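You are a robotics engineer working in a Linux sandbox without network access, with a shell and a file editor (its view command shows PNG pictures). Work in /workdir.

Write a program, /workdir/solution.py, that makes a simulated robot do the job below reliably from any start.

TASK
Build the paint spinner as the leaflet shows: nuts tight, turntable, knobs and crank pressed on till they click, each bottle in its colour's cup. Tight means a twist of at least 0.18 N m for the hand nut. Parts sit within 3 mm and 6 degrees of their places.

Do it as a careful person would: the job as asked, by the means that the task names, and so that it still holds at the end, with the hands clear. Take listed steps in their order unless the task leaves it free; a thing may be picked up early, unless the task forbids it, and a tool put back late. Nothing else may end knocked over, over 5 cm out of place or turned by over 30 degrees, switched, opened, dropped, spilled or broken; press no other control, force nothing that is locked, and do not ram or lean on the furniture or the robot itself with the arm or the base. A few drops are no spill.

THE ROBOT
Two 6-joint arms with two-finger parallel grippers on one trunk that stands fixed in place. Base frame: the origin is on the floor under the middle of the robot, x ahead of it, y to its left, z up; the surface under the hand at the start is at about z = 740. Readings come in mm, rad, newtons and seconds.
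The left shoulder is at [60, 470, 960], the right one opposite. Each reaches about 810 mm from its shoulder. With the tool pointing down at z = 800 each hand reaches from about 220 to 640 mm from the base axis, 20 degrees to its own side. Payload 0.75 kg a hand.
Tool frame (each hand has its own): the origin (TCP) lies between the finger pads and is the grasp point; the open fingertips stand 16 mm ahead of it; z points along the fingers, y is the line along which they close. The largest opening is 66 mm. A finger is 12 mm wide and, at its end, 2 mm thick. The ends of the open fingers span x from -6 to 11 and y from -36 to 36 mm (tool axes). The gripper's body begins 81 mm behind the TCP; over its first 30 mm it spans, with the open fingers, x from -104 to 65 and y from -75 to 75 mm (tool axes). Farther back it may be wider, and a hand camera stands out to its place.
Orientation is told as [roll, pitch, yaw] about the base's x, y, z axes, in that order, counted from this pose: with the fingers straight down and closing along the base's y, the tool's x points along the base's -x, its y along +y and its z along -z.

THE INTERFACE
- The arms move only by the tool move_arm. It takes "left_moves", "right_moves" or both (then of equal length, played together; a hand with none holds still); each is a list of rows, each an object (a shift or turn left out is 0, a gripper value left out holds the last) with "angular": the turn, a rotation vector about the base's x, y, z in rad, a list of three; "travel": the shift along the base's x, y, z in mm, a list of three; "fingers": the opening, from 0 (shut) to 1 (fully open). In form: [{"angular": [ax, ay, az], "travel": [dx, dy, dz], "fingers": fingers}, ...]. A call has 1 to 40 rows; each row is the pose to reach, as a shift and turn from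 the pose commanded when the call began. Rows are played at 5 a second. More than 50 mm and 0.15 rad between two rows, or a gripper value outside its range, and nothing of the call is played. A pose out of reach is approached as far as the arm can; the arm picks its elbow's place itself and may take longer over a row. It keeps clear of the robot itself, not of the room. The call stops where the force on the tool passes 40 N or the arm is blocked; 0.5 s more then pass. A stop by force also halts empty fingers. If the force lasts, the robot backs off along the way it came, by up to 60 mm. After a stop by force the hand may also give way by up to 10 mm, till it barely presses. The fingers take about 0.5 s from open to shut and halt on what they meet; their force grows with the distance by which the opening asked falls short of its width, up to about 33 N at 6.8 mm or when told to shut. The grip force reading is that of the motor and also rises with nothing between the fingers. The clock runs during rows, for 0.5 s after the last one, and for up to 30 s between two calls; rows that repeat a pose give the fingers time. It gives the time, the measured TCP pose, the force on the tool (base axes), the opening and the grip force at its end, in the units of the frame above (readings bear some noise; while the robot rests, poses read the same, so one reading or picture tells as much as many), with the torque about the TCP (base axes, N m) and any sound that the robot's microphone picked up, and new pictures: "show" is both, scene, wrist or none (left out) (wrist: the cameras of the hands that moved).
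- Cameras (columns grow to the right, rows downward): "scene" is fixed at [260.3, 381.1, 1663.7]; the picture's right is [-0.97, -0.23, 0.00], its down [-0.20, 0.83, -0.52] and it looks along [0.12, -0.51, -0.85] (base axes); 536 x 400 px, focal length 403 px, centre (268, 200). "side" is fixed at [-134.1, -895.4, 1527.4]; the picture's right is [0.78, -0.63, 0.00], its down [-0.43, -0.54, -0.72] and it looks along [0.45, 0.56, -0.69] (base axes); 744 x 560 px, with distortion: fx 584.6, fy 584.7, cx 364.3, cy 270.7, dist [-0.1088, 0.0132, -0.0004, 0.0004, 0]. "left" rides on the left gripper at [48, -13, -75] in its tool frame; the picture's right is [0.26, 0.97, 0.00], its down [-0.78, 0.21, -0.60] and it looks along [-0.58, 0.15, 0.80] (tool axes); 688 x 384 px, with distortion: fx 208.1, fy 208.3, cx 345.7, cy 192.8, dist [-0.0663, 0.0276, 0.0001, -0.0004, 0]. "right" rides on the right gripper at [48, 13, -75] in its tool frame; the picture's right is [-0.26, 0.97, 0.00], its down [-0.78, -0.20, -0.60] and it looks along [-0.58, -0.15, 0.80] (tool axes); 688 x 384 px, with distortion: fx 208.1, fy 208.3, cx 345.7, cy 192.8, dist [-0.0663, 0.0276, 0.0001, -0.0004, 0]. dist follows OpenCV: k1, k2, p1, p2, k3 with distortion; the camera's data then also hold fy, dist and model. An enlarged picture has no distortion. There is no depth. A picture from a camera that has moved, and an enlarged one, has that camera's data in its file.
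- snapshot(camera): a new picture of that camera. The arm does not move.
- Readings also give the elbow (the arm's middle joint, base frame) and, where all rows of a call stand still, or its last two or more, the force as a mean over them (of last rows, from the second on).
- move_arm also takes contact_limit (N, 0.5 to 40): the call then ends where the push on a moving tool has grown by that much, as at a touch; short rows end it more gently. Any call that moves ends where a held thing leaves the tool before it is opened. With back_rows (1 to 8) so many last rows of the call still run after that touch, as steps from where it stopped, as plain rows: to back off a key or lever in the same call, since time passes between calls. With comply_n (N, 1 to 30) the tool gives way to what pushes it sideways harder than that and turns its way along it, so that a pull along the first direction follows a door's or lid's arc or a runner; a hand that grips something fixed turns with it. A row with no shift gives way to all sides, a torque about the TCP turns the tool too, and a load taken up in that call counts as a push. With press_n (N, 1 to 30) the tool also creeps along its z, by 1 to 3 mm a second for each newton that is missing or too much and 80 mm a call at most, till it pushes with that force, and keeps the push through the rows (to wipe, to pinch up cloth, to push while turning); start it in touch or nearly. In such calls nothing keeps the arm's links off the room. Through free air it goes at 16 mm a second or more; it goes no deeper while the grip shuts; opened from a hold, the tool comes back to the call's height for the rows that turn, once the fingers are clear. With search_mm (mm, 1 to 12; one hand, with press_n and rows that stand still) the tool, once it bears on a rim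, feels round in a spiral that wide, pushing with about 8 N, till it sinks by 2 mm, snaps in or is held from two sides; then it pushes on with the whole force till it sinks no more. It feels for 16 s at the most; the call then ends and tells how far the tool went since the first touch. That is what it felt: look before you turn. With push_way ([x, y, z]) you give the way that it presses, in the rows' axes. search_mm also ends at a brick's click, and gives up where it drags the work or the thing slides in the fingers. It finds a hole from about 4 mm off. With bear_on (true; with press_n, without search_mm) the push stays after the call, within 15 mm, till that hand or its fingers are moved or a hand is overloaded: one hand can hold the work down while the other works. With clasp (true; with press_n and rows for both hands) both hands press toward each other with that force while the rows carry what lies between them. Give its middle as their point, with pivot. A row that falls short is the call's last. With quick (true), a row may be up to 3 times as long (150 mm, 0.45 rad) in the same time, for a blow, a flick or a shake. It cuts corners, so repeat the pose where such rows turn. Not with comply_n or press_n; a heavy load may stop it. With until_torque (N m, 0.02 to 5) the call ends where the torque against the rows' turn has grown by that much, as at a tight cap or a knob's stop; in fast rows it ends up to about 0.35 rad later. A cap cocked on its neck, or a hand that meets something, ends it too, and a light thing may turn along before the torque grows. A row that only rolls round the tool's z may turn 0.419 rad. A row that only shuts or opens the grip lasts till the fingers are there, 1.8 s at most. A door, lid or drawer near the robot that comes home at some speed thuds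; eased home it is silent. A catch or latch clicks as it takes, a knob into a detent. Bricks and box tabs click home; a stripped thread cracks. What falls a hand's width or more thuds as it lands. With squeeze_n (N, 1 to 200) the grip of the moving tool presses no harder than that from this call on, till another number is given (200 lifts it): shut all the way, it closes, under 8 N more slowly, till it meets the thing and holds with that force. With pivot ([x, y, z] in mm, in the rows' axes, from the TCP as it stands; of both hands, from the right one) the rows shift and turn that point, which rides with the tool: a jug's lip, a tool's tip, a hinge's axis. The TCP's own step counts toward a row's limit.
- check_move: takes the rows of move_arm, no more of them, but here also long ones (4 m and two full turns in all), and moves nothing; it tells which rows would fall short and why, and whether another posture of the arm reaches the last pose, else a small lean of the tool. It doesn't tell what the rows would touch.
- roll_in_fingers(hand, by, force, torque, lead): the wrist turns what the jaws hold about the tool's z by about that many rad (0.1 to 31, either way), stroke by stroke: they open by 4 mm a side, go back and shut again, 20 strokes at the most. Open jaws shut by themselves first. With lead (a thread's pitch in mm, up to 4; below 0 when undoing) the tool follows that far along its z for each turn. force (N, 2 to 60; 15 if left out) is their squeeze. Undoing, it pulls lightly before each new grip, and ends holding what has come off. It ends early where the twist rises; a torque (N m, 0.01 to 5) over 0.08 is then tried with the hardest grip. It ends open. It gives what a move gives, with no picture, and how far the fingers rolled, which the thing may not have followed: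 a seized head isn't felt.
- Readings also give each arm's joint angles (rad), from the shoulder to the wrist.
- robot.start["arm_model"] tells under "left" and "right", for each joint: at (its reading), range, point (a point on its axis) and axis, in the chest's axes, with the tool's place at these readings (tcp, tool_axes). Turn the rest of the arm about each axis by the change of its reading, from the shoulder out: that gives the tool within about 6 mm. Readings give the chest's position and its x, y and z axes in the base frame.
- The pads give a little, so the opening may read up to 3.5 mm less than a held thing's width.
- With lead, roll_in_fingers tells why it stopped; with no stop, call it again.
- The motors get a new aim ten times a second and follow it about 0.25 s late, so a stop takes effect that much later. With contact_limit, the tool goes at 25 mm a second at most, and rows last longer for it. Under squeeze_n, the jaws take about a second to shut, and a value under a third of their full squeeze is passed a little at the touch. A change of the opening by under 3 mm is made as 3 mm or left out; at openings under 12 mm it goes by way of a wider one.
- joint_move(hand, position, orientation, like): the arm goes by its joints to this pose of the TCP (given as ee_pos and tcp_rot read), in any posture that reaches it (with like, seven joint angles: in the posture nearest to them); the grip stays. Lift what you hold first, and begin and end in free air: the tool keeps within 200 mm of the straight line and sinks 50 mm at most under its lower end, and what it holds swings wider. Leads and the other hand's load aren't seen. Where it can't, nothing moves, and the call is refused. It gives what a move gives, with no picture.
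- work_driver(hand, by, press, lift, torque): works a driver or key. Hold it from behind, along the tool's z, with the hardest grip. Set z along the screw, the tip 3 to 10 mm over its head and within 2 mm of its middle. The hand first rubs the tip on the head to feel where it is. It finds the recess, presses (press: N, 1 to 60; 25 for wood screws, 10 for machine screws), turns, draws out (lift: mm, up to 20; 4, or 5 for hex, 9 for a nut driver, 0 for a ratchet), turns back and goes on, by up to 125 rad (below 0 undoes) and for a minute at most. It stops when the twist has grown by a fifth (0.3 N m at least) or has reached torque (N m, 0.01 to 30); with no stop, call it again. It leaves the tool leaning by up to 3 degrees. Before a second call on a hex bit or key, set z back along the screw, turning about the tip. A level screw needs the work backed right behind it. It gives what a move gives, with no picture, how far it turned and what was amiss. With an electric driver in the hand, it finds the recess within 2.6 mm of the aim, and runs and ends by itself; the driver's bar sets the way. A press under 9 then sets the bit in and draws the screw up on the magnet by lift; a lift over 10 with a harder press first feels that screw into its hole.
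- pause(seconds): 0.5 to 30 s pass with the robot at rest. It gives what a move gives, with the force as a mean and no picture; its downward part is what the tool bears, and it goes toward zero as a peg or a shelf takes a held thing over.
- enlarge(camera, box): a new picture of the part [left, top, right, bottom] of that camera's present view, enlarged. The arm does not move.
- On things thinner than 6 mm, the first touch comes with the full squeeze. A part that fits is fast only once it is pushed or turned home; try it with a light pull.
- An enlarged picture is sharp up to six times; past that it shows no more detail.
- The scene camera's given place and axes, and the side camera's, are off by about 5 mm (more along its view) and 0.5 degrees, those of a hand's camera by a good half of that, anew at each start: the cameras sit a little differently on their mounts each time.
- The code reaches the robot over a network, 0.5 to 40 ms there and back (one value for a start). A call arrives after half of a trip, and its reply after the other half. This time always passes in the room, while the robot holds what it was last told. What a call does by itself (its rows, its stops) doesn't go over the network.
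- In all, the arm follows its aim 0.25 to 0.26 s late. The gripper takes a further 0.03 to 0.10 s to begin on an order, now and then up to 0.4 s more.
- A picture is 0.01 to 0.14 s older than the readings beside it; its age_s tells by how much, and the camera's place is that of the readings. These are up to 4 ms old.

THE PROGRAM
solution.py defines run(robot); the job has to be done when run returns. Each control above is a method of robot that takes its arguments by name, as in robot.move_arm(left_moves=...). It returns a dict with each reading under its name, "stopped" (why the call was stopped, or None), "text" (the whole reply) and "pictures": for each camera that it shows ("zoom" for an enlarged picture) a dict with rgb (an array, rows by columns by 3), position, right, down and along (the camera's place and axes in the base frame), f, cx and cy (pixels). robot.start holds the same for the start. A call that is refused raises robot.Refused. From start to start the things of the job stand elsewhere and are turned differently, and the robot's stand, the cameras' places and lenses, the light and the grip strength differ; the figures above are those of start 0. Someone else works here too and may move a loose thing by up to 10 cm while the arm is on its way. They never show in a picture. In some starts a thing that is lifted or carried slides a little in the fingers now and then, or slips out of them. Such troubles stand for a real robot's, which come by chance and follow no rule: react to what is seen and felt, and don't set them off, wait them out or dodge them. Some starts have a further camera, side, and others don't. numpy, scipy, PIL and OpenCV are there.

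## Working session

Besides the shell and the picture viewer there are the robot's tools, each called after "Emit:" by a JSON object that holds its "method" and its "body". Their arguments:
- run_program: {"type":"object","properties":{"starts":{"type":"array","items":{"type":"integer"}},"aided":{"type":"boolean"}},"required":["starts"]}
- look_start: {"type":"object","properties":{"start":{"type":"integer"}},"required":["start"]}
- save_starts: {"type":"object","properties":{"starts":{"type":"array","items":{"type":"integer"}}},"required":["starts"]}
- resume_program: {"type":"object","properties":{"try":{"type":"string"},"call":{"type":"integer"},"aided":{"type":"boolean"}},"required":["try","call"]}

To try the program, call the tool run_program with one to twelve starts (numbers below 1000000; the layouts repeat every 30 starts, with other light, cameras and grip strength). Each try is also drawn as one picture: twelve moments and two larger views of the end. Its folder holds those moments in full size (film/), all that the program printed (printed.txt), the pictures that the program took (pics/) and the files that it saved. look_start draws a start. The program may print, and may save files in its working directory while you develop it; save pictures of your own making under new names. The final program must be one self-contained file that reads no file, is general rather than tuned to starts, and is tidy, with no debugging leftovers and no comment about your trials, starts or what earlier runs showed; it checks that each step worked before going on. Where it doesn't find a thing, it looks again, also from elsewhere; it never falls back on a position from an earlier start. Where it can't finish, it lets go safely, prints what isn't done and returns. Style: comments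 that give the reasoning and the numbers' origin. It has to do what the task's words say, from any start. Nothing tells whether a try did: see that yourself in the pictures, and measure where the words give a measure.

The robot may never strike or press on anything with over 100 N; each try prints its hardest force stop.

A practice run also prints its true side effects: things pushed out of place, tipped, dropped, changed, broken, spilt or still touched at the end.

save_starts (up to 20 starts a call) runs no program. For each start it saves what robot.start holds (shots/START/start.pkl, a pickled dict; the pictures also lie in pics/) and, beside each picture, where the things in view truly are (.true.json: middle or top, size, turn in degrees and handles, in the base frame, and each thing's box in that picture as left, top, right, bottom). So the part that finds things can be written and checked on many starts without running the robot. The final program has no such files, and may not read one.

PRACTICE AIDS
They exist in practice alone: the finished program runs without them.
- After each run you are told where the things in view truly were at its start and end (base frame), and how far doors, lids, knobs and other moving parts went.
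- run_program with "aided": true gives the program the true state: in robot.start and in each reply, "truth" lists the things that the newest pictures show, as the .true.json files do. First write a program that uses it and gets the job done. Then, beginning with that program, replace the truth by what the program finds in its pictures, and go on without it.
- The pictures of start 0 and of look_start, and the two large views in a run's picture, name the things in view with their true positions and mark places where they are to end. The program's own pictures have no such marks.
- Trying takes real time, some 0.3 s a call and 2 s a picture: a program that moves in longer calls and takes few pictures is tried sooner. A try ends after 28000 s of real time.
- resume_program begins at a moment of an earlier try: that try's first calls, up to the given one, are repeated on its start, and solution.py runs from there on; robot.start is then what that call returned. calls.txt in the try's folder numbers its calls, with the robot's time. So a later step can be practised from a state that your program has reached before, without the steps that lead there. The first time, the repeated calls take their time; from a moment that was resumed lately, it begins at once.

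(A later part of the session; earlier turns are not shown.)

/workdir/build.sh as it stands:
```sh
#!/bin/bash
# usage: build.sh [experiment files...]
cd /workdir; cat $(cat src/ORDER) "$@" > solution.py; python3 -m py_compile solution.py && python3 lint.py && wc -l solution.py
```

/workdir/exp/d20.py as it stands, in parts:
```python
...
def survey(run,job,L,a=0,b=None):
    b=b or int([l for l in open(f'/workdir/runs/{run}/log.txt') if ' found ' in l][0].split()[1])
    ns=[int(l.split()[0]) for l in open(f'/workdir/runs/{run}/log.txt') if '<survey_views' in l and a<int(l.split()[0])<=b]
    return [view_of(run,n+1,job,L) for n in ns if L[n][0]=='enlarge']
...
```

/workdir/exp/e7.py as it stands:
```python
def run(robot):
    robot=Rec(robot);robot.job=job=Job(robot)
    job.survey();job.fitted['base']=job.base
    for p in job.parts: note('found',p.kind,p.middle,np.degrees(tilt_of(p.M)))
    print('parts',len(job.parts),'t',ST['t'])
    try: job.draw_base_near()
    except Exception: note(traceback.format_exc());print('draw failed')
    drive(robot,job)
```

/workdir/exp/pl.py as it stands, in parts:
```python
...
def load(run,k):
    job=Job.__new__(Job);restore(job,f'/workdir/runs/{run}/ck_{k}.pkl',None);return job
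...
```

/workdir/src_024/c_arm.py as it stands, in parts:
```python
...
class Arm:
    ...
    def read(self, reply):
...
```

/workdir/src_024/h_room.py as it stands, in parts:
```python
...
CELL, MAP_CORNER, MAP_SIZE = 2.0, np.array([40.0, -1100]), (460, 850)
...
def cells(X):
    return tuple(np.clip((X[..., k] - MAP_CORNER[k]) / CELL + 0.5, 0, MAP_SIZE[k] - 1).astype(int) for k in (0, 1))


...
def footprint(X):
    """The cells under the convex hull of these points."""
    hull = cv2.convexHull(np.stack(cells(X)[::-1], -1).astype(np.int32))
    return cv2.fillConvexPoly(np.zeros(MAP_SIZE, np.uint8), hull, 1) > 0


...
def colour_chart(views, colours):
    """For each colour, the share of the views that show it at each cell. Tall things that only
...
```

```bash
cd /workdir && cat -n src/l_job.py | sed -n 260,500p
```

```text
   260	            for (hold, cost, ring), most in product(zip(G, own, efforts), (2.5, 4.5)):
   261	                first, count = longest_run(ring < most)
   262	                if count > 5:
   263	                    middle, half = np.radians(5 * (first + (count - 1) / 2)), min(np.radians(5 * (count - 1) / 2), 2.3)
   264	                    worth = half / (1 + cost + np.roll(ring, -first)[:count].mean() / 2)
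   265	                    options.append((worth, arm, hold, middle + half, middle - half))
   266	        if not options:
   267	            raise Failure("no hand can turn the nut")
   268	        return max(options, key=lambda option: option[0])[1:]
   269	
   270	    def grip_nut(self, arm, goal, squeeze):
   271	        """Shuts the fingers on a nut on its post. They come by the same approach from above each
   272	        time, so that the joints' friction doesn't let the hand wander."""
   273	        for _ in range(3):
   274	            arm.approach(raised(goal, 16), 10 * UPWARD, within=1.5, tries=2)
   275	            arm.move(goal, 5)
   276	            if max(aside(arm.tool, goal), (arm.tool - goal)[2, 3]) < 4:
   277	                break
   278	        arm.ease()
   279	        arm.fingers(0, squeeze)
   280	        if abs(arm.width - GRIPS["nut"].width + 0.5) > 2:
   281	            raise Mishap("wasn't between the fingers")
   282	
   283	    def run_down(self, arm, path):
   284	        """A light stroke, till the nut resists. Returns the share of it that was made."""
   285	        if arm.follow(path, learn=False, until_torque=0.12):
   286	            return 1.0
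   287	        return np.linalg.norm(np.array(path) - arm.q, axis=1).argmin() / len(path)
   288	
   289	    def wrench(self, arm, turned_by, axis):
   290	        """A short, hard stroke in steps that each add no more twist than is missing. Returns the twist reached."""
   291	        angle, twists = 0.0, [0.0] * 5
   292	        while angle < LAST_STROKE and np.mean(twists[-5:]) < HARDEST:
   293	            more = np.clip(HARDEST + 0.08 - twists[-1], 0.02, 0.3) / STIFFNESS[5]
   294	            arm.send([arm.command + turned_by(angle + more) - turned_by(angle)] * 2)
   295	            angle += more
   296	            twists.append(arm.twist_about(axis))
   297	        note("wrench", angle, np.array(twists))
   298	        return np.convolve(twists, np.ones(5) / 5).max()        # one reading alone is off by up to 0.1 N m
   299	
   300	    def tighten(self, nut, step):
   301	        """Screws a nut down in long, light strokes till it is snug, then in short, hard ones."""
   302	        arm, hold, start, end = self.stroke_for(nut, self.base.M @ shift(*step.seat))
   303	        note("strokes", arm.side, np.degrees(tilt_of(hold @ pose(DOWN))), hold[:3, 3], start, end)
   304	        opening, place, turned, snug = opening_for("nut"), np.array(step.seat), 0.0, False
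   305	        proof, lift = 0, 1.5 * (hold[2, 2] < -0.99)      # upright fingers come nearest to the bridge
   306	        thread = lambda a: pose(rz(a), (0, 0, a * NUT_PITCH / 2 / np.pi))
   307	        tool = lambda a: raised(self.base.M @ pose(rz(a), place), lift + max(NUT_RUN - thread(turned)[2, 3], 0) / 2) @ hold
   308	        self.travel(self.use(arm), raised(tool(start), 30), opening)
   309	        self.see_host(arm, self.base, nut.middle)
   310	        self.see([arm.look(nut.middle, 55)], nut, belief((0.004, 0.004, 0.3), (2, 2, 0.5)))
   311	        place[:2] = nut.local[:2, 3]
   312	        for _ in range(int(2 * np.pi * (NUT_RUN + 4) / NUT_PITCH / (start - end)) + 30):
   313	            first = min((start + end + LAST_STROKE) / 2, start) if snug else start
   314	            arm.swing_to(arm.joints_for(raised(tool(first), 26)))
   315	            self.see_base(arm.look())
   316	            try:
   317	                self.grip_nut(arm, tool(first), 33 if snug else 8)
   318	                frame = arm.tool @ inv(hold)
   319	                note("gripped", (arm.tool - tool(first))[:3, 3], arm.width)
   320	                turned_by = lambda a: arm.joints_for(frame @ thread(-a) @ hold)
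   321	                if snug:
   322	                    twist = self.wrench(arm, turned_by, frame[:3, 3])
   323	                    snug = twist > 0.1
   324	                else:
   325	                    share = self.run_down(arm, [turned_by(a) for a in np.linspace(0, start - end, int((start - end) / 0.12) + 2)])
   326	                    turned, twist, snug = turned + share * (start - end), 0, share < 1
   327	                    lift = min(lift + (arm.force[2] > TOUCH - 1), 3.5)        # the fingertips scrape on the bridge
   328	                    note("stroke", turned, arm.twist_about(frame[:3, 3]), arm.width, (arm.tool @ inv(hold) - frame)[:3, 3], arm.force)
   329	            except Mishap as mishap:
   330	                note("mishap", mishap)
   331	                twist, start = 0, start - 0.05 * (start - end > 0.7)        # farther from the end of the arm's range
   332	            if twist:
   333	                arm.send([arm.command - arm.lead_for(twist=-twist)] * 2)
   334	            arm.fingers(opening)
   335	            arm.move(raised(arm.tool, 26), 8)
   336	            proof += int(twist >= TIGHT) + int(twist >= HARDEST)
   337	            if proof >= 3:              # two strokes at least have found it tight
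   338	                nut.local = shift(*place)
   339	                self.see_base(arm.look())
   340	                return
   341	        raise Failure("the nut doesn't get tight")
   342	
   343	    def route(self, step, part, *without):
   344	        """The first move on a part's way to its seat, were these other parts not there."""
   345	        room, seats = self.room(part, *without), seats_for(step, self.fitted[step.host].M, self.base.M)
   346	        askew = part.shape.size < 45 and 0.1 < tilt_of(part.M) < 1.45       # only the table makes it truly level
   347	
   348	        def seat_cost(arm, G):
   349	            worry = sum(2 * ramp(np.linalg.norm(G[:, 2, :3] - move.hold[2, :3], axis=1), 0.8, 0.2)
   350	                        for move in self.misfits if move.arm is arm)
   351	            return seat_costs(arm, room, step, seats, G).min(1) + worry
   352	
   353	        return plan(self.arms, part, room, self.usable, seat_cost, 2 * DETOUR * askew, self.missed)
   354	
   355	    def make_way(self, step, part):
   356	        """Puts another loose part aside, the smallest that opens a way for this one."""
   357	        loose = [other for other in self.parts if other.carrier is None and other is not part]
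   358	        for other in sorted(loose, key=lambda other: other.shape.size):
   359	            if way := self.route(step, part, other):
   360	                self.locate(other)
   361	                needed = [other.points] + [apply(M, part.shape.points) for M in (part.M, way.stop) if M is not None]
   362	                elsewhere = self.usable & (distance_to(np.any([footprint(X) for X in needed], axis=0)) > 20)
   363	                if move := plan(self.arms, other, self.room(other), elsewhere, lambda arm, G: np.zeros(len(G)), np.inf):
   364	                    note("make way", other.kind, move.arm.side, move.stop[:3, 3])
   365	                    self.take(move.arm, other, move.hold)
   366	                    return self.set_down(move.arm, [move.stop])
   367	        raise Mishap("is out of reach")
   368	
   369	    def fetch(self, step, part):
   370	        """Gets a part into a hand in a hold that suits its seat, by way of stops if need be."""
   371	        self.empty_hands()
   372	        for _ in range(5):
   373	            self.locate(part)
   374	            move = self.route(step, part)
   375	            if not move:
   376	                self.make_way(step, part)
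   377	                continue
   378	            note("plan", step.kind, move.cost, move.arm.side, np.degrees(tilt_of(part.M)), np.degrees(tilt_of(move.hold @ pose(DOWN))),
   379	                 move.hold[:3, 3], move.stop if move.stop is None else move.stop[:3, 3])
   380	            self.missed.append(part.M @ move.hold)
   381	            self.take(move.arm, part, move.hold)
   382	            self.missed.pop()
   383	            if move.stop is None:
   384	                return self.misfits.append(move)        # as it will have been, should the part be fetched again
   385	            self.set_down(move.arm, [move.stop])
   386	        raise Mishap("was put down again and again")
   387	
   388	    def back_off(self):
   389	        """Notes what has fallen out of a hand, and takes the hands and their loads clear of the work."""
   390	        for arm in self.arms:
   391	            part = arm.load
   392	            if part and arm.lost_load():
   393	                arm.load = None
   394	                part.put(raised(part.M, MAT - part.M[2, 3]), None)
   395	            if arm.tool[2, 3] < PLATE + 130:
   396	                if not arm.load:
   397	                    arm.fingers(arm.width + 6)
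   398	                arm.move(offset(arm.tool, (20 if arm.load else 35) * way_out(arm.tool)), 6)
   399	
   400	    def empty_hands(self):
   401	        """Puts any load down on a free spot, or where it lay on the table."""
   402	        for arm in self.arms:
   403	            if arm.load:
   404	                self.set_down(arm, [arm.load.rest] + stops_for(arm.load, arm.load.rest, self.room(), self.usable))
   405	
   406	    def recover(self, regrip):
   407	        """Takes stock after a mishap. A part that is still held stays so, unless regrip."""
   408	        self.back_off()
   409	        arm = next((arm for arm in self.arms if arm.load), self.nearer_arm(self.base.middle))
   410	        if arm.load:
   411	            try:
   412	                self.check_load(arm)
   413	            except Mishap:
   414	                regrip = True
   415	            if regrip:
   416	                self.empty_hands()
   417	        try:
   418	            self.find_base_again(self.use(arm))
   419	        except Mishap:
   420	            if not arm.load:            # a large load can hide the base
   421	                raise
   422	
   423	    def persist(self, kind, action):
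   424	        """Tries an action on a part till it ends without a mishap; a hold gets two tries at most."""
   425	        regrip = True
   426	        for attempt in range(10):
   427	            try:
   428	                if attempt:
   429	                    self.recover(regrip)
   430	                return action()
   431	            except Mishap as mishap:
   432	                note("mishap", mishap)
   433	                failure, regrip = Failure(f"the {kind}: {mishap}"), isinstance(mishap, BadHold) or not regrip
   434	        raise failure
   435	
   436	    def choose(self, step):
   437	        """The nearest loose part for this step. One that the survey missed is looked for now."""
   438	        seat = apply(self.fitted[step.host].M, step.seat)
   439	        loose = [part for part in self.parts if part.kind == step.kind and part.carrier is None]
   440	        if loose:
   441	            return min(loose, key=lambda part: np.linalg.norm(part.middle - seat))
   442	        part = Part(step.kind, self.base.M @ shift(x=300))
   443	        self.locate(part)
   444	        self.heights[(distance_to(footprint(part.points)) < 25) & (self.heights > PEG_TOP)] = MAT
   445	        self.parts.append(part)
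   446	        return part
   447	
   448	    def carry_out(self, step):
   449	        part, last = self.choose(step), None
   450	        self.missed, self.misfits = [], []
   451	
   452	        def fit_part():
   453	            nonlocal last
   454	            if part.carrier is None:
   455	                self.fetch(step, part)
   456	            if part.carrier is not self.base:
   457	                last = part.carrier, inv(part.local), self.clicks()
   458	                self.insert(part.carrier, step)
   459	            self.bring_home(part, step, *last)
   460	
   461	        self.persist(step.kind, fit_part)
   462	        self.fitted[step.kind] = part
   463	        if step.kind == "nut":
   464	            self.persist(step.kind, lambda: self.tighten(part, step))
   465	
   466	    def steps(self):
   467	        """The leaflet's steps. It leaves the bottles' order free: the hand doesn't have to reach over one."""
   468	        reach = lambda step: min(np.linalg.norm(apply(self.base.M, step.seat) - shoulder) for shoulder in SHOULDER.values())
   469	        return STEPS[:-len(CUPS)] + sorted(STEPS[-len(CUPS):], key=reach, reverse=True)
   470	
   471	    def withdraw(self):
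   472	        """Leaves the hands empty and clear of the work."""
   473	        self.back_off()
   474	        self.empty_hands()
   475	        self.park(*self.arms)
   476	
   477	
   478	def run(robot):
   479	    job, to_do = Job(robot), list(STEPS)
   480	    try:
   481	        job.survey()
   482	        job.draw_base_near()
   483	        to_do = job.steps()
   484	        while to_do:
   485	            job.carry_out(to_do[0])
   486	            to_do.pop(0)
   487	        print("The paint spinner is built.")
   488	    except (Failure, Mishap, robot.Refused) as trouble:
   489	        print(f"Stopped: {trouble}. Not done: {', '.join(step.kind for step in to_do)}.")
   490	    for _ in range(3):
   491	        try:
   492	            return job.withdraw()
   493	        except (Mishap, robot.Refused) as trouble:
   494	            print(f"The hands aren't clear yet: {trouble}.")
```

```bash
cd /workdir && cat -n src/g_find.py && cat exp/d20.py && diff src_024/g_find.py src/g_find.py; diff -rq src_024 src
```

```text
     1	
     2	
     3	# ---------------------------------------------------------------------------------------------
     4	# Finding the parts.
     5	# ---------------------------------------------------------------------------------------------
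     6	
     7	def resting_belief(tilt, height=3.0):
     8	    """What is known of a part on the table before it is seen: nearly level, and about how high."""
     9	    return belief((tilt, tilt, 0.5), (15, 15, height))
    10	
    11	
    12	def merit_of(views, shape, M, others=(), in_view=0.6):
    13	    """How well the views bear a part's pose out: about 0.8 where it is right, under 0.5 elsewhere,
    14	    and less where a smaller share of it than in_view is in the pictures."""
    15	    edges, colours, shares = np.array([agreement(view, shape, M, others) for view in views]).T
    16	    weight = 0.25 if {"black", "white", "plate"} & set(shape.cone_colours) else 0.5      # glare and the mats confuse these
    17	    return ((1 - weight) * edges + weight * np.minimum(1.3 * colours, 1)) @ shares / max(shares.sum(), in_view)
    18	
    19	
    20	def best_phase(views, shape, M, others=()):
    21	    """A gear's pose, turned about its axis to where its teeth are."""
    22	    turns = [M @ pose(rz(2 * np.pi * k / 8 / shape.tooth_count)) for k in range(-4, 4)]
    23	    return max(turns, key=lambda N: sum(agreement(view, shape, N, others)[0] for view in views))
    24	
    25	
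    26	def sharpen(views, shape, M, prior, others=()):
    27	    """Fits a part that is within a few mm of its pose, first in pictures in which it is small."""
    28	    guess = M
    29	    for pixels_a_mm in (0.8, 1.6, 3.5, 9):
    30	        small = [view.shrunk(int(round(view.scale(M[:3, 3]) / pixels_a_mm))) for view in views]
    31	        if shape.tooth_count and pixels_a_mm == 1.6:
    32	            M = best_phase(small, shape, M, others)
    33	            guess = guess @ pose(rz(heading((inv(guess) @ M)[:3, 0])))
    34	        M = fit(small, shape, M, prior, (3, 3), others, guess)[0]
    35	    return M
    36	
    37	
    38	def best_of(tried, count):
    39	    """The poses with the highest scores, from pairs of score and pose."""
    40	    return [M for _, M in sorted(tried, key=lambda pair: -pair[0])[:count]]
    41	
    42	
    43	def cocked(M):
    44	    """The poses of a part that lies with one side on something."""
    45	    return [M @ pose(rot(angle * axis)) for angle in (0.25, 0.45, 0.65) for axis in SPINS[::2, :3, 0]]
    46	
    47	
    48	def recognise(view, kind, place, reach, fallen=False):
    49	    """The merit of the best pose for this kind of part within reach of a place, and that pose."""
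    50	    shape, rests = SHAPES[kind], []
    51	    small = view.shrunk(int(round(view.scale(place) / np.clip(40 / shape.size, 0.6, 1.5))))
    52	
    53	    def best_fit(poses, prior):
    54	        tried = []
    55	        for R in np.array(poses)[:, :3, :3]:
    56	            middle = view.at_height(view.project(place), MAT - 2 - ((shape.points - shape.middle) @ R[2]).min())
    57	            tried.append(slide_into_place(small, shape, pose(R, middle - R @ shape.middle), reach))
    58	        fits = [sharpen([view], shape, M, prior) for M in best_of(tried, 3)]
    59	        return max(((merit_of([view], shape, M), M) for M in fits), key=lambda t: t[0])
    60	
    61	    for rest in RESTS[kind]:
    62	        if rest in (0, 180) and kind not in NOT_ROUND:
    63	            yaws = np.arange(4) * np.pi / 2 / shape.tooth_count if shape.tooth_count else [0]
    64	        else:
    65	            yaws = np.radians(np.arange(0, 360, 5 if kind == "bridge" else 45 if rest == 35 else 15))
    66	        rests += [resting(kind, rest, yaw, place) for yaw in yaws]
    67	    found = best_fit(rests, resting_belief(0.12))
    68	    if fallen and found[0] < 0.65:
    69	        return max(found, best_fit(cocked(found[1]), resting_belief(0.2, 5)), key=lambda t: t[0])
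    70	    return found
    71	
    72	
    73	def hollowness(view, part):
    74	    """Which end of the crank's grip a view shows (0 for its foot), and how dark that end's middle
    75	    is beside its rim; None if it shows neither well."""
    76	    eye, length = apply(inv(part.M), view.eye), 2 * part.shape.middle[2]
    77	    end = UPWARD * length * (eye[2] > length / 2)
    78	    uv = view.project(apply(part.M, end + np.multiply.outer((1.5, 2.8, 5.6, 6.2), SPINS[:, :3, 0])))
    79	    if abs(unit(eye - end)[2]) < 0.5 or view.shows(uv).mean() < 0.7:
    80	        return None
    81	    middle, rim = np.median(sample(view.rgb, uv).reshape(2, -1), axis=1)
    82	    return end[2], middle / rim
    83	
    84	
    85	def views_of(views, X, size, count):
    86	    """Those of the views that show a place best: all round it, large and from above."""
    87	    ring = X + size / 2 * np.array([rz(a)[:, 0] for a in np.arange(8) * np.pi / 4] + [0 * UPWARD])
    88	    worth = [view.shows(view.project(ring)).mean() ** 3 * view.scale(X) * unit(view.eye - X)[2] for view in views]
    89	    return [views[k] for k in np.argsort(worth)[::-1][:count] if worth[k] > 0.3 * max(worth)]
    90	
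    91	
    92	def blobs(share, kind):
    93	    """The middles of the patches on a colour's chart that have about the size of this kind."""
    94	    size, width = SHAPES[kind].size, np.ptp(SHAPES[kind].points[:, 1])
    95	    mask = cv2.morphologyEx((share > 0.4).astype(np.uint8), cv2.MORPH_OPEN, np.ones((int(width / 6 / CELL) + 1,) * 2))
    96	    found = []
    97	    for outline in cv2.findContours(mask, cv2.RETR_EXTERNAL, cv2.CHAIN_APPROX_NONE)[0]:
    98	        (column, row), sides, _ = cv2.minAreaRect(outline)
    99	        short, long = (np.sort(sides) + 1) * CELL
   100	        if short > 0.4 * width and long < 1.3 * size + 20 and (size < 90 or long > size / 2):
   101	            middle = np.r_[MAP_CORNER + np.array([row, column]) * CELL, CHART_HEIGHT]
   102	            found.append((cv2.contourArea(outline) * CELL ** 2 / size ** 2, middle))
   103	    return [middle for _, middle in sorted(found, key=lambda f: -f[0])[:12]]
   104	
   105	
   106	def find_parts(views, chart, kinds, base, known, fallen=False):
   107	    """Recognises parts of these kinds, the largest first, apart from the known things' points.
   108	    Those that may have fallen are also looked for in cocked poses."""
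   109	    found = []
   110	    ground = np.maximum(chart["wood"] + chart["mat"], footprint(base.points)).astype(np.float32)
   111	    ground_round = lambda size: cv2.blur(ground, (int(size / CELL),) * 2)
   112	    for kind in sorted(set(kinds), key=lambda kind: (-np.ptp(SHAPES[kind].points[:, :2], axis=0).prod(), kind)):
   113	        taken = distance_to(np.any([footprint(X) for X in known + [part.points for part in found]], axis=0)) < 3
   114	        shape, tried = SHAPES[kind], []
   115	        for place in blobs(chart[shape.colour] * (~taken & (ground_round(240) > 0.15)), kind):
   116	            if ground_round(shape.size + 60)[cells(place)] < 0.25:      # a drawing on the leaflet
   117	                continue
   118	            best = views_of(views, place, shape.size + 10, 3)
   119	            for first in best[:2]:
   120	                M = recognise(first, kind, place, 8 + shape.size / 5, fallen)[1]
   121	                merits = [merit_of([view], shape, sharpen([view], shape, M, belief(0.03, 2))) for view in best]
   122	                tried.append((np.mean(merits) - 0.1 / len(merits), M))
   123	            for view in best:
   124	                view.maps.clear()
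   125	        fresh = []
   126	        for merit, M in sorted(tried, key=lambda t: -t[0]):
   127	            part = Part(kind, M)
   128	            apart = not taken[cells(part.middle)] and all(np.linalg.norm(part.middle - other.middle) > 15 for other in fresh)
   129	            if merit > 0.45 and apart:
   130	                fresh.append(part)
   131	        found += fresh[:kinds.count(kind)]
   132	    return found
exec(open('/workdir/exp/vw.py').read())
import inspect
def survey(run,job,L,a=0,b=None):
    b=b or int([l for l in open(f'/workdir/runs/{run}/log.txt') if ' found ' in l][0].split()[1])
    ns=[int(l.split()[0]) for l in open(f'/workdir/runs/{run}/log.txt') if '<survey_views' in l and a<int(l.split()[0])<=b]
    return [view_of(run,n+1,job,L) for n in ns if L[n][0]=='enlarge']
def cands(views,kind,known,fallen=False):
    shape=SHAPES[kind];chart=colour_chart(views,{shape.colour,'wood','mat'})
    on_table = cv2.blur((chart["wood"] + chart["mat"]).astype(np.float32), (121, 121)) > 0.15
    taken = distance_to(np.any([footprint(X) for X in known], axis=0)) < 3
    for place in blobs(chart[shape.colour] * (on_table & ~taken), kind):
        best = views_of(views, place, shape.size + 10, 3)
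        for first in best[:2]:
            M = recognise(first, kind, place, 8 + shape.size / 5, fallen)[1]
            merits = [merit_of([view], shape, sharpen([view], shape, M, belief(0.03, 2))) for view in best]
            print(place,M[:3,3],round(np.degrees(tilt_of(M))),np.array(merits),round(np.mean(merits) - 0.1 / len(merits),2))
    return chart
if len(sys.argv)>1:
    run=sys.argv[1];job=load(run,0);L=pickle.load(open(f'/workdir/runs/{run}/log.pkl','rb'));views=survey(run,job,L)
    chart=cands(views,'nut',[p.points for p in job.things() if p.kind not in('nut','grip','spacer')])
    X=np.array([340,202,747.]);ims=[]
    for v in views_of(views,X,40,3)+views_of(views,np.array([904,-212,749.]),40,3):
        ims.append(cv2.resize(v.raw[:,:,::-1].copy(),(516,288)))
    while len(ims)<6: ims.append(0*ims[0])
    c=(np.dstack([chart['black'],chart['mat'],chart['wood']])*255).astype(np.uint8)[::-1,::-1];c=cv2.resize(c,(1548,int(1548*c.shape[0]/c.shape[1])))
    cv2.imwrite('/workdir/v/a.jpg',np.vstack([np.hstack(ims[:3]),np.hstack(ims[3:]),c]))
106c106
< def find_parts(views, chart, kinds, known, fallen=False):
---
> def find_parts(views, chart, kinds, base, known, fallen=False):
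110c110,111
<     on_table = cv2.blur((chart["wood"] + chart["mat"]).astype(np.float32), (121, 121)) > 0.15
---
>     ground = np.maximum(chart["wood"] + chart["mat"], footprint(base.points)).astype(np.float32)
>     ground_round = lambda size: cv2.blur(ground, (int(size / CELL),) * 2)
114c115,117
<         for place in blobs(chart[shape.colour] * (on_table & ~taken), kind):
---
>         for place in blobs(chart[shape.colour] * (~taken & (ground_round(240) > 0.15)), kind):
>             if ground_round(shape.size + 60)[cells(place)] < 0.25:      # a drawing on the leaflet
>                 continue
Files src_024/g_find.py and src/g_find.py differ
Files src_024/j_bench.py and src/j_bench.py differ
```

```bash
cd /workdir && cat -n src/j_bench.py
```

```text
     1	
     2	
     3	# ---------------------------------------------------------------------------------------------
     4	# The work bench: what is known of it, looking, and moving the hands over it.
     5	# ---------------------------------------------------------------------------------------------
     6	
     7	GOOD_FIT, FAIR_FIT = 0.5, 0.4      # the lesser merit will do where the hand has felt that the part is
     8	HOLLOW = 0.6        # the grip's hole is a quarter as bright as its rim, its shut end about as bright
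     9	
    10	
    11	class Bench:
    12	    def __init__(self, robot):
    13	        self.robot = robot
    14	        self.arms = self.right, self.left = Arm(robot, "right"), Arm(robot, "left")
    15	        self.base = self.heights = self.usable = None
    16	        self.parts, self.fitted = [], {}
    17	
    18	    def survey_views(self, stagger=0.0):
    19	        """Pictures of the whole work area, from above the leaflet's top. The parts lie within
    20	        530 mm of the base to either side; the wall at the table's end is some 300 mm farther."""
    21	        views = []
    22	        for arm in self.arms:
    23	            self.park(*(other for other in self.arms if other is not arm))
    24	            rows = [y for y in self.base.M[1, 3] + stagger + np.arange(-420, 550, 120) if (y < 0) == (arm is self.right)]
    25	            for k, y in enumerate(rows):
    26	                for x in (290, 450, 610)[::(-1) ** k]:
    27	                    way = np.array([x, y, 0]) - SHOULDER[arm.side] * (1, 1, 0)
    28	                    reach = np.linalg.norm(way)
    29	                    M = pose(hand_axes(heading(way), np.interp(reach, (250, 450, 560, 720), (-0.05, 0.05, 0.25, 0.35))),
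    30	                             SHOULDER[arm.side] + way * min(560 / reach, 1) + (0, 0, 60))
    31	                    arm.swing_to(arm.joints_for(M), WIDE_OPEN)
    32	                    sight = arm.tool @ arm.mount[:, 3]
    33	                    views.append(arm.look(sight[:3] + 370 * arm.tool[:3, :3] @ CLEAR_SIGHT, 340))
    34	                    views[-1].note_wood()
    35	        return views
    36	
    37	    def survey(self):
    38	        """Calibrates the arms, finds all parts and maps the table."""
    39	        high_views, views = [], []
    40	        self.base = self.fitted["base"] = Part("base", calibrate_arms(self.arms, high_views))
    41	        for stagger in (0, 60):
    42	            views += self.survey_views(stagger)
    43	            chart = colour_chart(views, {SHAPES[kind].colour for kind in KIT} | {"wood", "mat"})
    44	            self.parts = find_parts(views, chart, KIT, self.base, [self.base.points])
    45	            if len(self.parts) == len(KIT):
    46	                break
    47	        self.heights = height_map(views + high_views, chart, self.things())
    48	        self.usable = footprint(np.concatenate([part.points for part in self.things()]))    # surely on the table
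    49	        for part in self.parts:
    50	            if part.kind == "bridge":
    51	                self.usable &= ~footprint(part.points)                                     # it hides its rails
    52	
    53	    def things(self, *without):
    54	        return [part for part in [self.base] + self.parts if part not in without]
    55	
    56	    def room(self, *without):
    57	        return Room(self.heights, self.things(*without, *(arm.load for arm in self.arms)))
    58	
    59	    def in_front(self, part):
    60	        """The shapes and poses of what may hide this part."""
    61	        return [(other.shape, other.M) for other in self.things(part)
    62	                if np.linalg.norm(other.middle - part.middle) < (other.shape.size + part.shape.size) / 2 + 90]
    63	
    64	    def see(self, views, part, prior, loose=None, reach=0, least=GOOD_FIT, tipped=()):
    65	        """Fits a part to these views, from up to reach mm off, and keeps the fit if it is good.
    66	        Where it is poor, the looser prior gets a try, if need be from the tipped poses, and is
    67	        believed if it fits clearly better."""
    68	        shape, others, guess = part.shape, self.in_front(part), part.M
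    69	        coarse = lambda: views[0].shrunk(int(round(views[0].scale(part.middle) / np.clip(40 / shape.size, 0.6, 1.5))))
    70	        if reach:
    71	            guess = slide_into_place(coarse(), shape, guess, reach)[1]
    72	        M = sharpen(views, shape, guess, prior, others)
    73	        merit = merit_of(views, shape, M, others, 0.2)
    74	        if merit < 0.8 and loose is not None:
    75	            starts = [M, fit(views, shape, guess, loose, (40,) + COARSE, others)[0]]
    76	            if merit < GOOD_FIT:
    77	                starts += best_of([slide_into_place(coarse(), shape, N, 5) for N in tipped], 4)
    78	            for start in starts:
    79	                N = sharpen(views, shape, sharpen(views, shape, start, loose, others), loose, others)
    80	                other = merit_of(views, shape, N, others, 0.2)
    81	                if other > merit + 0.1:
    82	                    merit, M = other - 0.08, N
    83	        if merit > least:
    84	            part.put(M, part.carrier)
    85	        return merit
    86	
    87	    def moving_points(self, arm, opening=None):
    88	        """Points on the hand and on what it holds, in the tool's frame."""
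    89	        points = hand_points(round(max(arm.width, opening or 0)))
    90	        if arm.load is None:
    91	            return points
    92	        X = arm.load.shape.points
    93	        return np.r_[points, with_margin(apply(arm.load.local, X[::len(X) // 600 + 1]), 2)]
    94	
    95	    def travel(self, arm, goal, opening=None):
    96	        """Takes the hand straight up, across and straight down to a pose, as low as there is room."""
    97	        room, points, start = self.room(), self.moving_points(arm, opening), arm.tool
    98	        droop = min(4 + gap(start, goal)[0] / 20, 14)       # a long move keeps less well to its way
    99	        routes = []
   100	        for rise, pull in product((0, 12, 30, 55, 85, 120, 170, 230), (0, 0.25)):
   101	            top = max(start[2, 3], goal[2, 3]) + rise
   102	            ends = [raised(M, top - M[2, 3]) for M in (start, goal)]
   103	            inner = [moved(M, np.r_[0, 0, 0, (SHOULDER[arm.side] - M[:3, 3]) * (pull, pull, 0)]) for M in ends]
   104	            corners = [arm.joints_for(M) for M in ([ends[0], *inner, ends[1]] if pull else ends)]
   105	            path = np.concatenate([np.linspace(a, b, int(abs(b - a).max() / 0.025) + 2) for a, b in zip(corners, corners[1:])])
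   106	            clear = room.clearance(np.array([raised(forward(arm.side, q), -droop) for q in path]), points).min()
   107	            routes.append((min(clear, droop), ends, corners))
   108	            if clear >= droop:
   109	                break
   110	        _, ends, corners = max(routes, key=lambda route: route[0])
   111	        if ends[0][2, 3] > start[2, 3] + 1:
   112	            arm.move(ends[0], 20)
   113	        for q in corners[1:]:
   114	            arm.swing_to(q, opening)
   115	        if ends[1][2, 3] > goal[2, 3] + 1:
   116	            arm.move(goal, 20)
   117	
   118	    def park(self, *arms):
   119	        for arm in arms:
   120	            M = forward(arm.side, PARKED[arm.side])
   121	            if gap(arm.tool, M)[0] > 60:
   122	                if self.heights is None:
   123	                    arm.swing_to(PARKED[arm.side])
   124	                else:
   125	                    self.travel(arm, M)
   126	
   127	    def use(self, arm):
   128	        self.park(*(other for other in self.arms if other is not arm))
   129	        return arm
   130	
   131	    def nearer_arm(self, X):
   132	        reach = [np.linalg.norm((X - SHOULDER[arm.side])[:2]) for arm in self.arms]
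   133	        return self.right if reach[0] < max(reach[1], 620) else self.left
   134	
   135	    def look_from_above(self, arm, X, distance, yaws=(0, 0.6, -0.6, 1.2, -1.2), leans=(0.2, 0, 0.45, -0.2, 0.7)):
   136	        """Takes the camera to the first of these viewpoints on X that the arm can reach."""
   137	        room, bearing = self.room(), heading(X - SHOULDER[arm.side])
   138	        poses = np.array([arm.viewpoint(X, distance + farther, hand_axes(bearing + yaw, lean))
   139	                          for farther in (0, 50, 120) for yaw in yaws for lean in leans])
   140	        good = within_range(arm.joints_for(poses)) & (room.clearance(raised(poses, -15), hand_points(WIDE_OPEN)) > 10)
   141	        self.travel(arm, poses[good.argmax() if good.any() else -1], None if arm.load else WIDE_OPEN)
   142	
   143	    def inspect(self, part):
   144	        """Measures a loose part from close by. Tells whether it is still there."""
   145	        arm, shape = self.use(self.nearer_arm(part.middle)), part.shape
   146	        self.look_from_above(arm, part.middle, 165 + shape.size / 3)
   147	        view = arm.look(part.middle, 1.1 * shape.size + 45)
   148	        merit = self.see([view], part, resting_belief(0.12), resting_belief(0.2, 5), 15, tipped=cocked(part.M))
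   149	        if merit < 0.65:
   150	            other, M = recognise(view, part.kind, part.middle, 20)
   151	            if other > max(merit, GOOD_FIT):
   152	                merit = other
   153	                part.put(M, None)
   154	        if merit < GOOD_FIT:
   155	            return False
   156	        # One picture tells a small part's tilt and height poorly, and most stand or lie level on the floor.
   157	        axis, middle, others = part.M[:3, 2], part.middle, self.in_front(part)
   158	        M = pose(swing(axis, unit(axis * (1, 1, 0)) if abs(axis[2]) < 0.5 else UPWARD) @ part.M[:3, :3])
   159	        above = middle[2] + (apply(M, shape.points) - apply(M, shape.middle))[:, 2].min() - min(self.heights[cells(middle)], MAT)
   160	        if above < 6:
   161	            middle = view.at_height(view.project(middle), middle[2] - above)
   162	        M = sharpen([view], shape, shift(*(middle - apply(M, shape.middle))) @ M, resting_belief(0.004, 1.5), others)
   163	        if merit_of([view], shape, M, others) > merit - (0.15 if gap(M, part.M)[1] < 0.12 else 0.04):
   164	            part.put(M, None)
   165	        if part.kind == "grip":
   166	            self.tell_ends(arm, part)
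   167	        return True
   168	
   169	    def tell_ends(self, arm, part):
   170	        """The crank's grip has nearly the same outline either way round, so look into one end."""
   171	        axis = part.M[:3, 2]
   172	        if abs(axis[2]) < 0.7:
   173	            yaw = wrap(heading(axis) - heading(part.middle - SHOULDER[arm.side]), np.pi)
   174	            self.look_from_above(arm, part.middle, 160, (yaw, 0.75 * yaw, yaw + np.pi), (0.6, 0.5, 0.75))
   175	        view = arm.look(part.middle, 60)
   176	        self.see([view], part, resting_belief(0.01, 1.5), reach=8)
   177	        self.check_ends(view, part)
   178	
   179	    def check_ends(self, view, part):
   180	        """Turns the grip's pose end for end if the view shows its hole at the top or none at its foot."""
   181	        seen = hollowness(view, part)
   182	        note("ends", seen)
   183	        if seen and (seen[1] < HOLLOW) == (seen[0] > 0):
   184	            part.put(part.M @ pose(rx(np.pi), 2 * part.shape.middle), part.carrier)
   185	
   186	    def views_round(self, X):
   187	        """Four pictures of the table to some 200 mm round a place."""
   188	        arm, views = self.use(self.nearer_arm(X)), []
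   189	        for corner in SPINS[3::6]:
   190	            self.look_from_above(arm, X + 70 * corner[:3, 0], 380)
   191	            views.append(arm.look(X + 20 * corner[:3, 0], 420))
   192	        return views
   193	
   194	    def locate(self, part):
   195	        """Finds a loose part: where it was last seen, else round that place, else anywhere."""
   196	        X, colour = np.r_[part.middle[:2], CHART_HEIGHT], part.shape.colour
   197	        alike_in_colour = [other.points for other in self.parts if other is not part and other.shape.colour == colour]
   198	        cups = [apply(self.base.M, apply(shift(*place), SHAPES["knob"].points)) for place in CUPS.values()]
   199	        for look in (None, lambda: self.views_round(X), self.survey_views, lambda: self.survey_views(60)):
   200	            if look:
   201	                views = look()
   202	                chart = colour_chart(views, {colour, "wood", "mat"})
   203	                found = find_parts(views, chart, [part.kind], self.base, alike_in_colour + cups, fallen=True)
   204	                if not found:
   205	                    continue
   206	                part.put(found[0].M, None)
   207	            if self.inspect(part):
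   208	                return
   209	        raise Failure(f"the {part.kind} wasn't found")
```

```bash
cd /workdir && ./build.sh exp/dbg.py exp/e7.py && cat exp/vw.py && ls runs | tail -75 | tr '\n' ' ' && cat > exp/d21.py <<'E'
import sys
runs=sys.argv[1:];sys.argv=sys.argv[:1]
exec(open('/workdir/exp/d20.py').read())
for run in runs:
    try:
        job=load(run,0);L=pickle.load(open(f'/workdir/runs/{run}/log.pkl','rb'));views=survey(run,job,L)
    except Exception as e:
        print(run,'skip',repr(e)[:60]);continue
    chart=colour_chart(views,{'wood','mat'})
    ground = np.maximum(chart["wood"] + chart["mat"], footprint(job.base.points)).astype(np.float32)
    g=lambda size: cv2.blur(ground, (int(size / CELL),) * 2)
    r=sorted((round(float(g(p.shape.size+60)[cells(p.middle)]),2),p.kind) for p in job.parts)
    print(run,len(views),r[:4],flush=True)
E
timeout 560 python3 exp/d21.py $(ls runs | grep '^024_')
```

```text
2616 solution.py
__name__='x';exec(open('/workdir/exp/pl.py').read())
import re,glob,json,gzip
def view_of(run,n,job,L):
    name,k,o=L[n-1];assert name=='enlarge',name
    f=sorted(glob.glob(f'/workdir/runs/{run}/pics/*zoom.json'),key=lambda f:int(f.split('/')[-1].split('_')[0]))[sum(x[0]=='enlarge' for x in L[:n])-1];pic=json.load(open(f));pic['rgb']=cv2.imread(f[:-5]+'.png')[:,:,::-1]
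    arm=getattr(job,k['camera']);arm.width=[x for x in L[:n] if x[0]=='move_arm'][-1][2][arm.side+'_grip_width']
    arm.q=inverse(arm.side,camera_pose(pic)@inv(arm.told_mount));return View(pic,arm)
def seen(kind,where,runs):
    for run in runs:
        job=load(run,0);L=pickle.load(open(f'/workdir/runs/{run}/log.pkl','rb'))
        for l in open(f'/workdir/runs/{run}/log.txt'):
            m=re.match(r'# (\d+) \S+ see (.*%s) (%s) (\S+) .* at \[(.*)\] tilt (\S+)'%(kind,where),l)
            if m and float(m[6])<4: yield run,int(m[1]),m[2],m[3],float(m[4]),view_of(run,int(m[1]),job,L),shift(*map(float,m[5].split()))
016_start58 017_start31 017_start34 017_start35 017_start38 017_start40 017_start42 017_start43 017_start45 017_start46 017_start47 017_start49 017_start52 018_start54 018_start55 018_start56 018_start57 018_start59 018_start62 018_start66 018_start69 018_start70 018_start80 018_start81 018_start83 019_start113 019_start126 019_start143 019_start63 019_start67 019_start71 019_start74 019_start78 019_start82 019_start88 019_start92 019_start96 020_start104 020_start108 020_start109 020_start111 020_start112 020_start156 020_start173 020_start203 020_start60 020_start93 020_start97 020_start99 021_start203 022_start203 023_start100 023_start123 023_start134 023_start186 023_start233 023_start61 023_start64 023_start65 023_start68 023_start72 023_start73 023_start75 024_start102 024_start103 024_start105 024_start130 024_start153 024_start164 024_start216 024_start263 024_start91 024_start94 024_start95 024_start98 024_start102 27 [(0.44, 'guard'), (0.64, 'dish'), (0.65, 'crank gear'), (0.67, 'bridge')]
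024_start103 27 [(0.5, 'guard'), (0.55, 'dish'), (0.64, 'crank gear'), (0.65, 'double gear')]
024_start105 27 [(0.46, 'guard'), (0.59, 'blue bottle'), (0.63, 'crank gear'), (0.64, 'dish')]
024_start130 27 [(0.48, 'guard'), (0.55, 'dish'), (0.64, 'crank gear'), (0.66, 'double gear')]
024_start153 27 [(0.45, 'guard'), (0.63, 'dish'), (0.64, 'crank gear'), (0.64, 'double gear')]
024_start164 27 [(0.48, 'guard'), (0.6, 'dish'), (0.65, 'crank gear'), (0.65, 'double gear')]
024_start216 27 [(0.49, 'guard'), (0.64, 'dish'), (0.65, 'crank gear'), (0.65, 'yellow bottle')]
024_start263 27 [(0.03, 'nut'), (0.47, 'guard'), (0.64, 'crank gear'), (0.65, 'blue bottle')]
024_start91 27 [(0.42, 'guard'), (0.59, 'grip'), (0.6, 'dish'), (0.64, 'crank gear')]
024_start94 27 [(0.48, 'guard'), (0.64, 'crank gear'), (0.65, 'dish'), (0.67, 'double gear')]
024_start95 27 [(0.46, 'guard'), (0.63, 'blue bottle'), (0.63, 'double gear'), (0.65, 'crank gear')]
024_start98 27 [(0.45, 'guard'), (0.59, 'blue bottle'), (0.64, 'crank gear'), (0.65, 'red bottle')]
```

```bash
cd /workdir && (timeout 560 python3 exp/d21.py $(ls runs | grep '^020_') > /tmp/a.txt 2>&1 &) ; timeout 560 python3 exp/d21.py $(ls runs | grep '^019_\|^018_') | cut -c1-110; cut -c1-110 /tmp/a.txt
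```

```text
018_start54 27 [(0.46, 'guard'), (0.61, 'dish'), (0.64, 'crank gear'), (0.64, 'double gear')]
018_start55 27 [(0.45, 'guard'), (0.63, 'dish'), (0.64, 'crank gear'), (0.65, 'double gear')]
018_start56 27 [(0.49, 'guard'), (0.59, 'blue bottle'), (0.59, 'dish'), (0.64, 'yellow bottle')]
018_start57 27 [(0.51, 'guard'), (0.52, 'dish'), (0.62, 'crank gear'), (0.63, 'red bottle')]
018_start59 27 [(0.49, 'guard'), (0.63, 'dish'), (0.65, 'crank gear'), (0.66, 'double gear')]
018_start62 27 [(0.51, 'guard'), (0.62, 'dish'), (0.66, 'crank gear'), (0.67, 'double gear')]
018_start66 27 [(0.49, 'guard'), (0.63, 'dish'), (0.64, 'crank gear'), (0.66, 'yellow bottle')]
018_start69 27 [(0.45, 'guard'), (0.63, 'dish'), (0.65, 'blue bottle'), (0.65, 'crank gear')]
018_start70 27 [(0.48, 'guard'), (0.57, 'dish'), (0.64, 'crank gear'), (0.66, 'double gear')]
018_start80 27 [(0.5, 'guard'), (0.59, 'blue bottle'), (0.6, 'dish'), (0.63, 'crank gear')]
018_start81 27 [(0.49, 'guard'), (0.63, 'dish'), (0.64, 'bridge'), (0.66, 'crank gear')]
018_start83 27 [(0.46, 'guard'), (0.61, 'blue bottle'), (0.64, 'crank gear'), (0.64, 'dish')]
019_start113 27 [(0.47, 'guard'), (0.63, 'blue bottle'), (0.64, 'crank gear'), (0.65, 'dish')]
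019_start126 27 [(0.5, 'guard'), (0.64, 'crank gear'), (0.65, 'dish'), (0.65, 'yellow bottle')]
019_start143 27 [(0.45, 'guard'), (0.63, 'dish'), (0.64, 'blue bottle'), (0.64, 'crank gear')]
019_start63 27 [(0.45, 'guard'), (0.63, 'yellow bottle'), (0.64, 'crank gear'), (0.64, 'dish')]
019_start67 27 [(0.48, 'guard'), (0.61, 'yellow bottle'), (0.62, 'dish'), (0.63, 'crank gear')]
019_start71 54 [(0.46, 'guard'), (0.59, 'crank'), (0.62, 'dish'), (0.65, 'crank gear')]
019_start74 27 [(0.48, 'guard'), (0.61, 'dish'), (0.64, 'crank gear'), (0.66, 'double gear')]
019_start78 27 [(0.49, 'guard'), (0.65, 'blue bottle'), (0.65, 'crank gear'), (0.65, 'dish')]
019_start82 27 [(0.46, 'dish'), (0.5, 'guard'), (0.61, 'turntable'), (0.65, 'crank gear')]
019_start88 27 [(0.47, 'guard'), (0.57, 'dish'), (0.63, 'blue bottle'), (0.66, 'crank gear')]
019_start92 27 [(0.51, 'guard'), (0.62, 'dish'), (0.66, 'crank gear'), (0.67, 'double gear')]
019_start96 27 [(0.5, 'guard'), (0.65, 'crank gear'), (0.65, 'dish'), (0.65, 'yellow bottle')]
020_start104 27 [(0.49, 'guard'), (0.6, 'dish'), (0.65, 'crank gear'), (0.66, 'double gear')]
020_start108 27 [(0.49, 'guard'), (0.64, 'crank gear'), (0.65, 'blue bottle'), (0.65, 'dish')]
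020_start109 27 [(0.44, 'dish'), (0.52, 'guard'), (0.65, 'crank gear'), (0.66, 'double gear')]
020_start111 27 [(0.5, 'guard'), (0.63, 'dish'), (0.64, 'bridge'), (0.66, 'turntable')]
020_start112 27 [(0.45, 'dish'), (0.51, 'guard'), (0.61, 'turntable'), (0.65, 'crank gear')]
020_start156 27 [(0.5, 'guard'), (0.64, 'yellow bottle'), (0.65, 'crank gear'), (0.65, 'dish')]
020_start173 27 [(0.47, 'guard'), (0.64, 'blue bottle'), (0.64, 'crank gear'), (0.65, 'dish')]
020_start203 27 [(0.47, 'guard'), (0.65, 'crank gear'), (0.65, 'dish'), (0.66, 'blue bottle')]
020_start60 27 [(0.44, 'guard'), (0.56, 'dish'), (0.64, 'blue bottle'), (0.66, 'crank gear')]
020_start93 27 [(0.41, 'guard'), (0.62, 'yellow bottle'), (0.63, 'double gear'), (0.64, 'crank gear')]
020_start97 27 [(0.48, 'guard'), (0.62, 'dish'), (0.63, 'crank gear'), (0.63, 'yellow bottle')]
020_start99 27 [(0.44, 'guard'), (0.62, 'dish'), (0.64, 'blue bottle'), (0.65, 'crank gear')]
```

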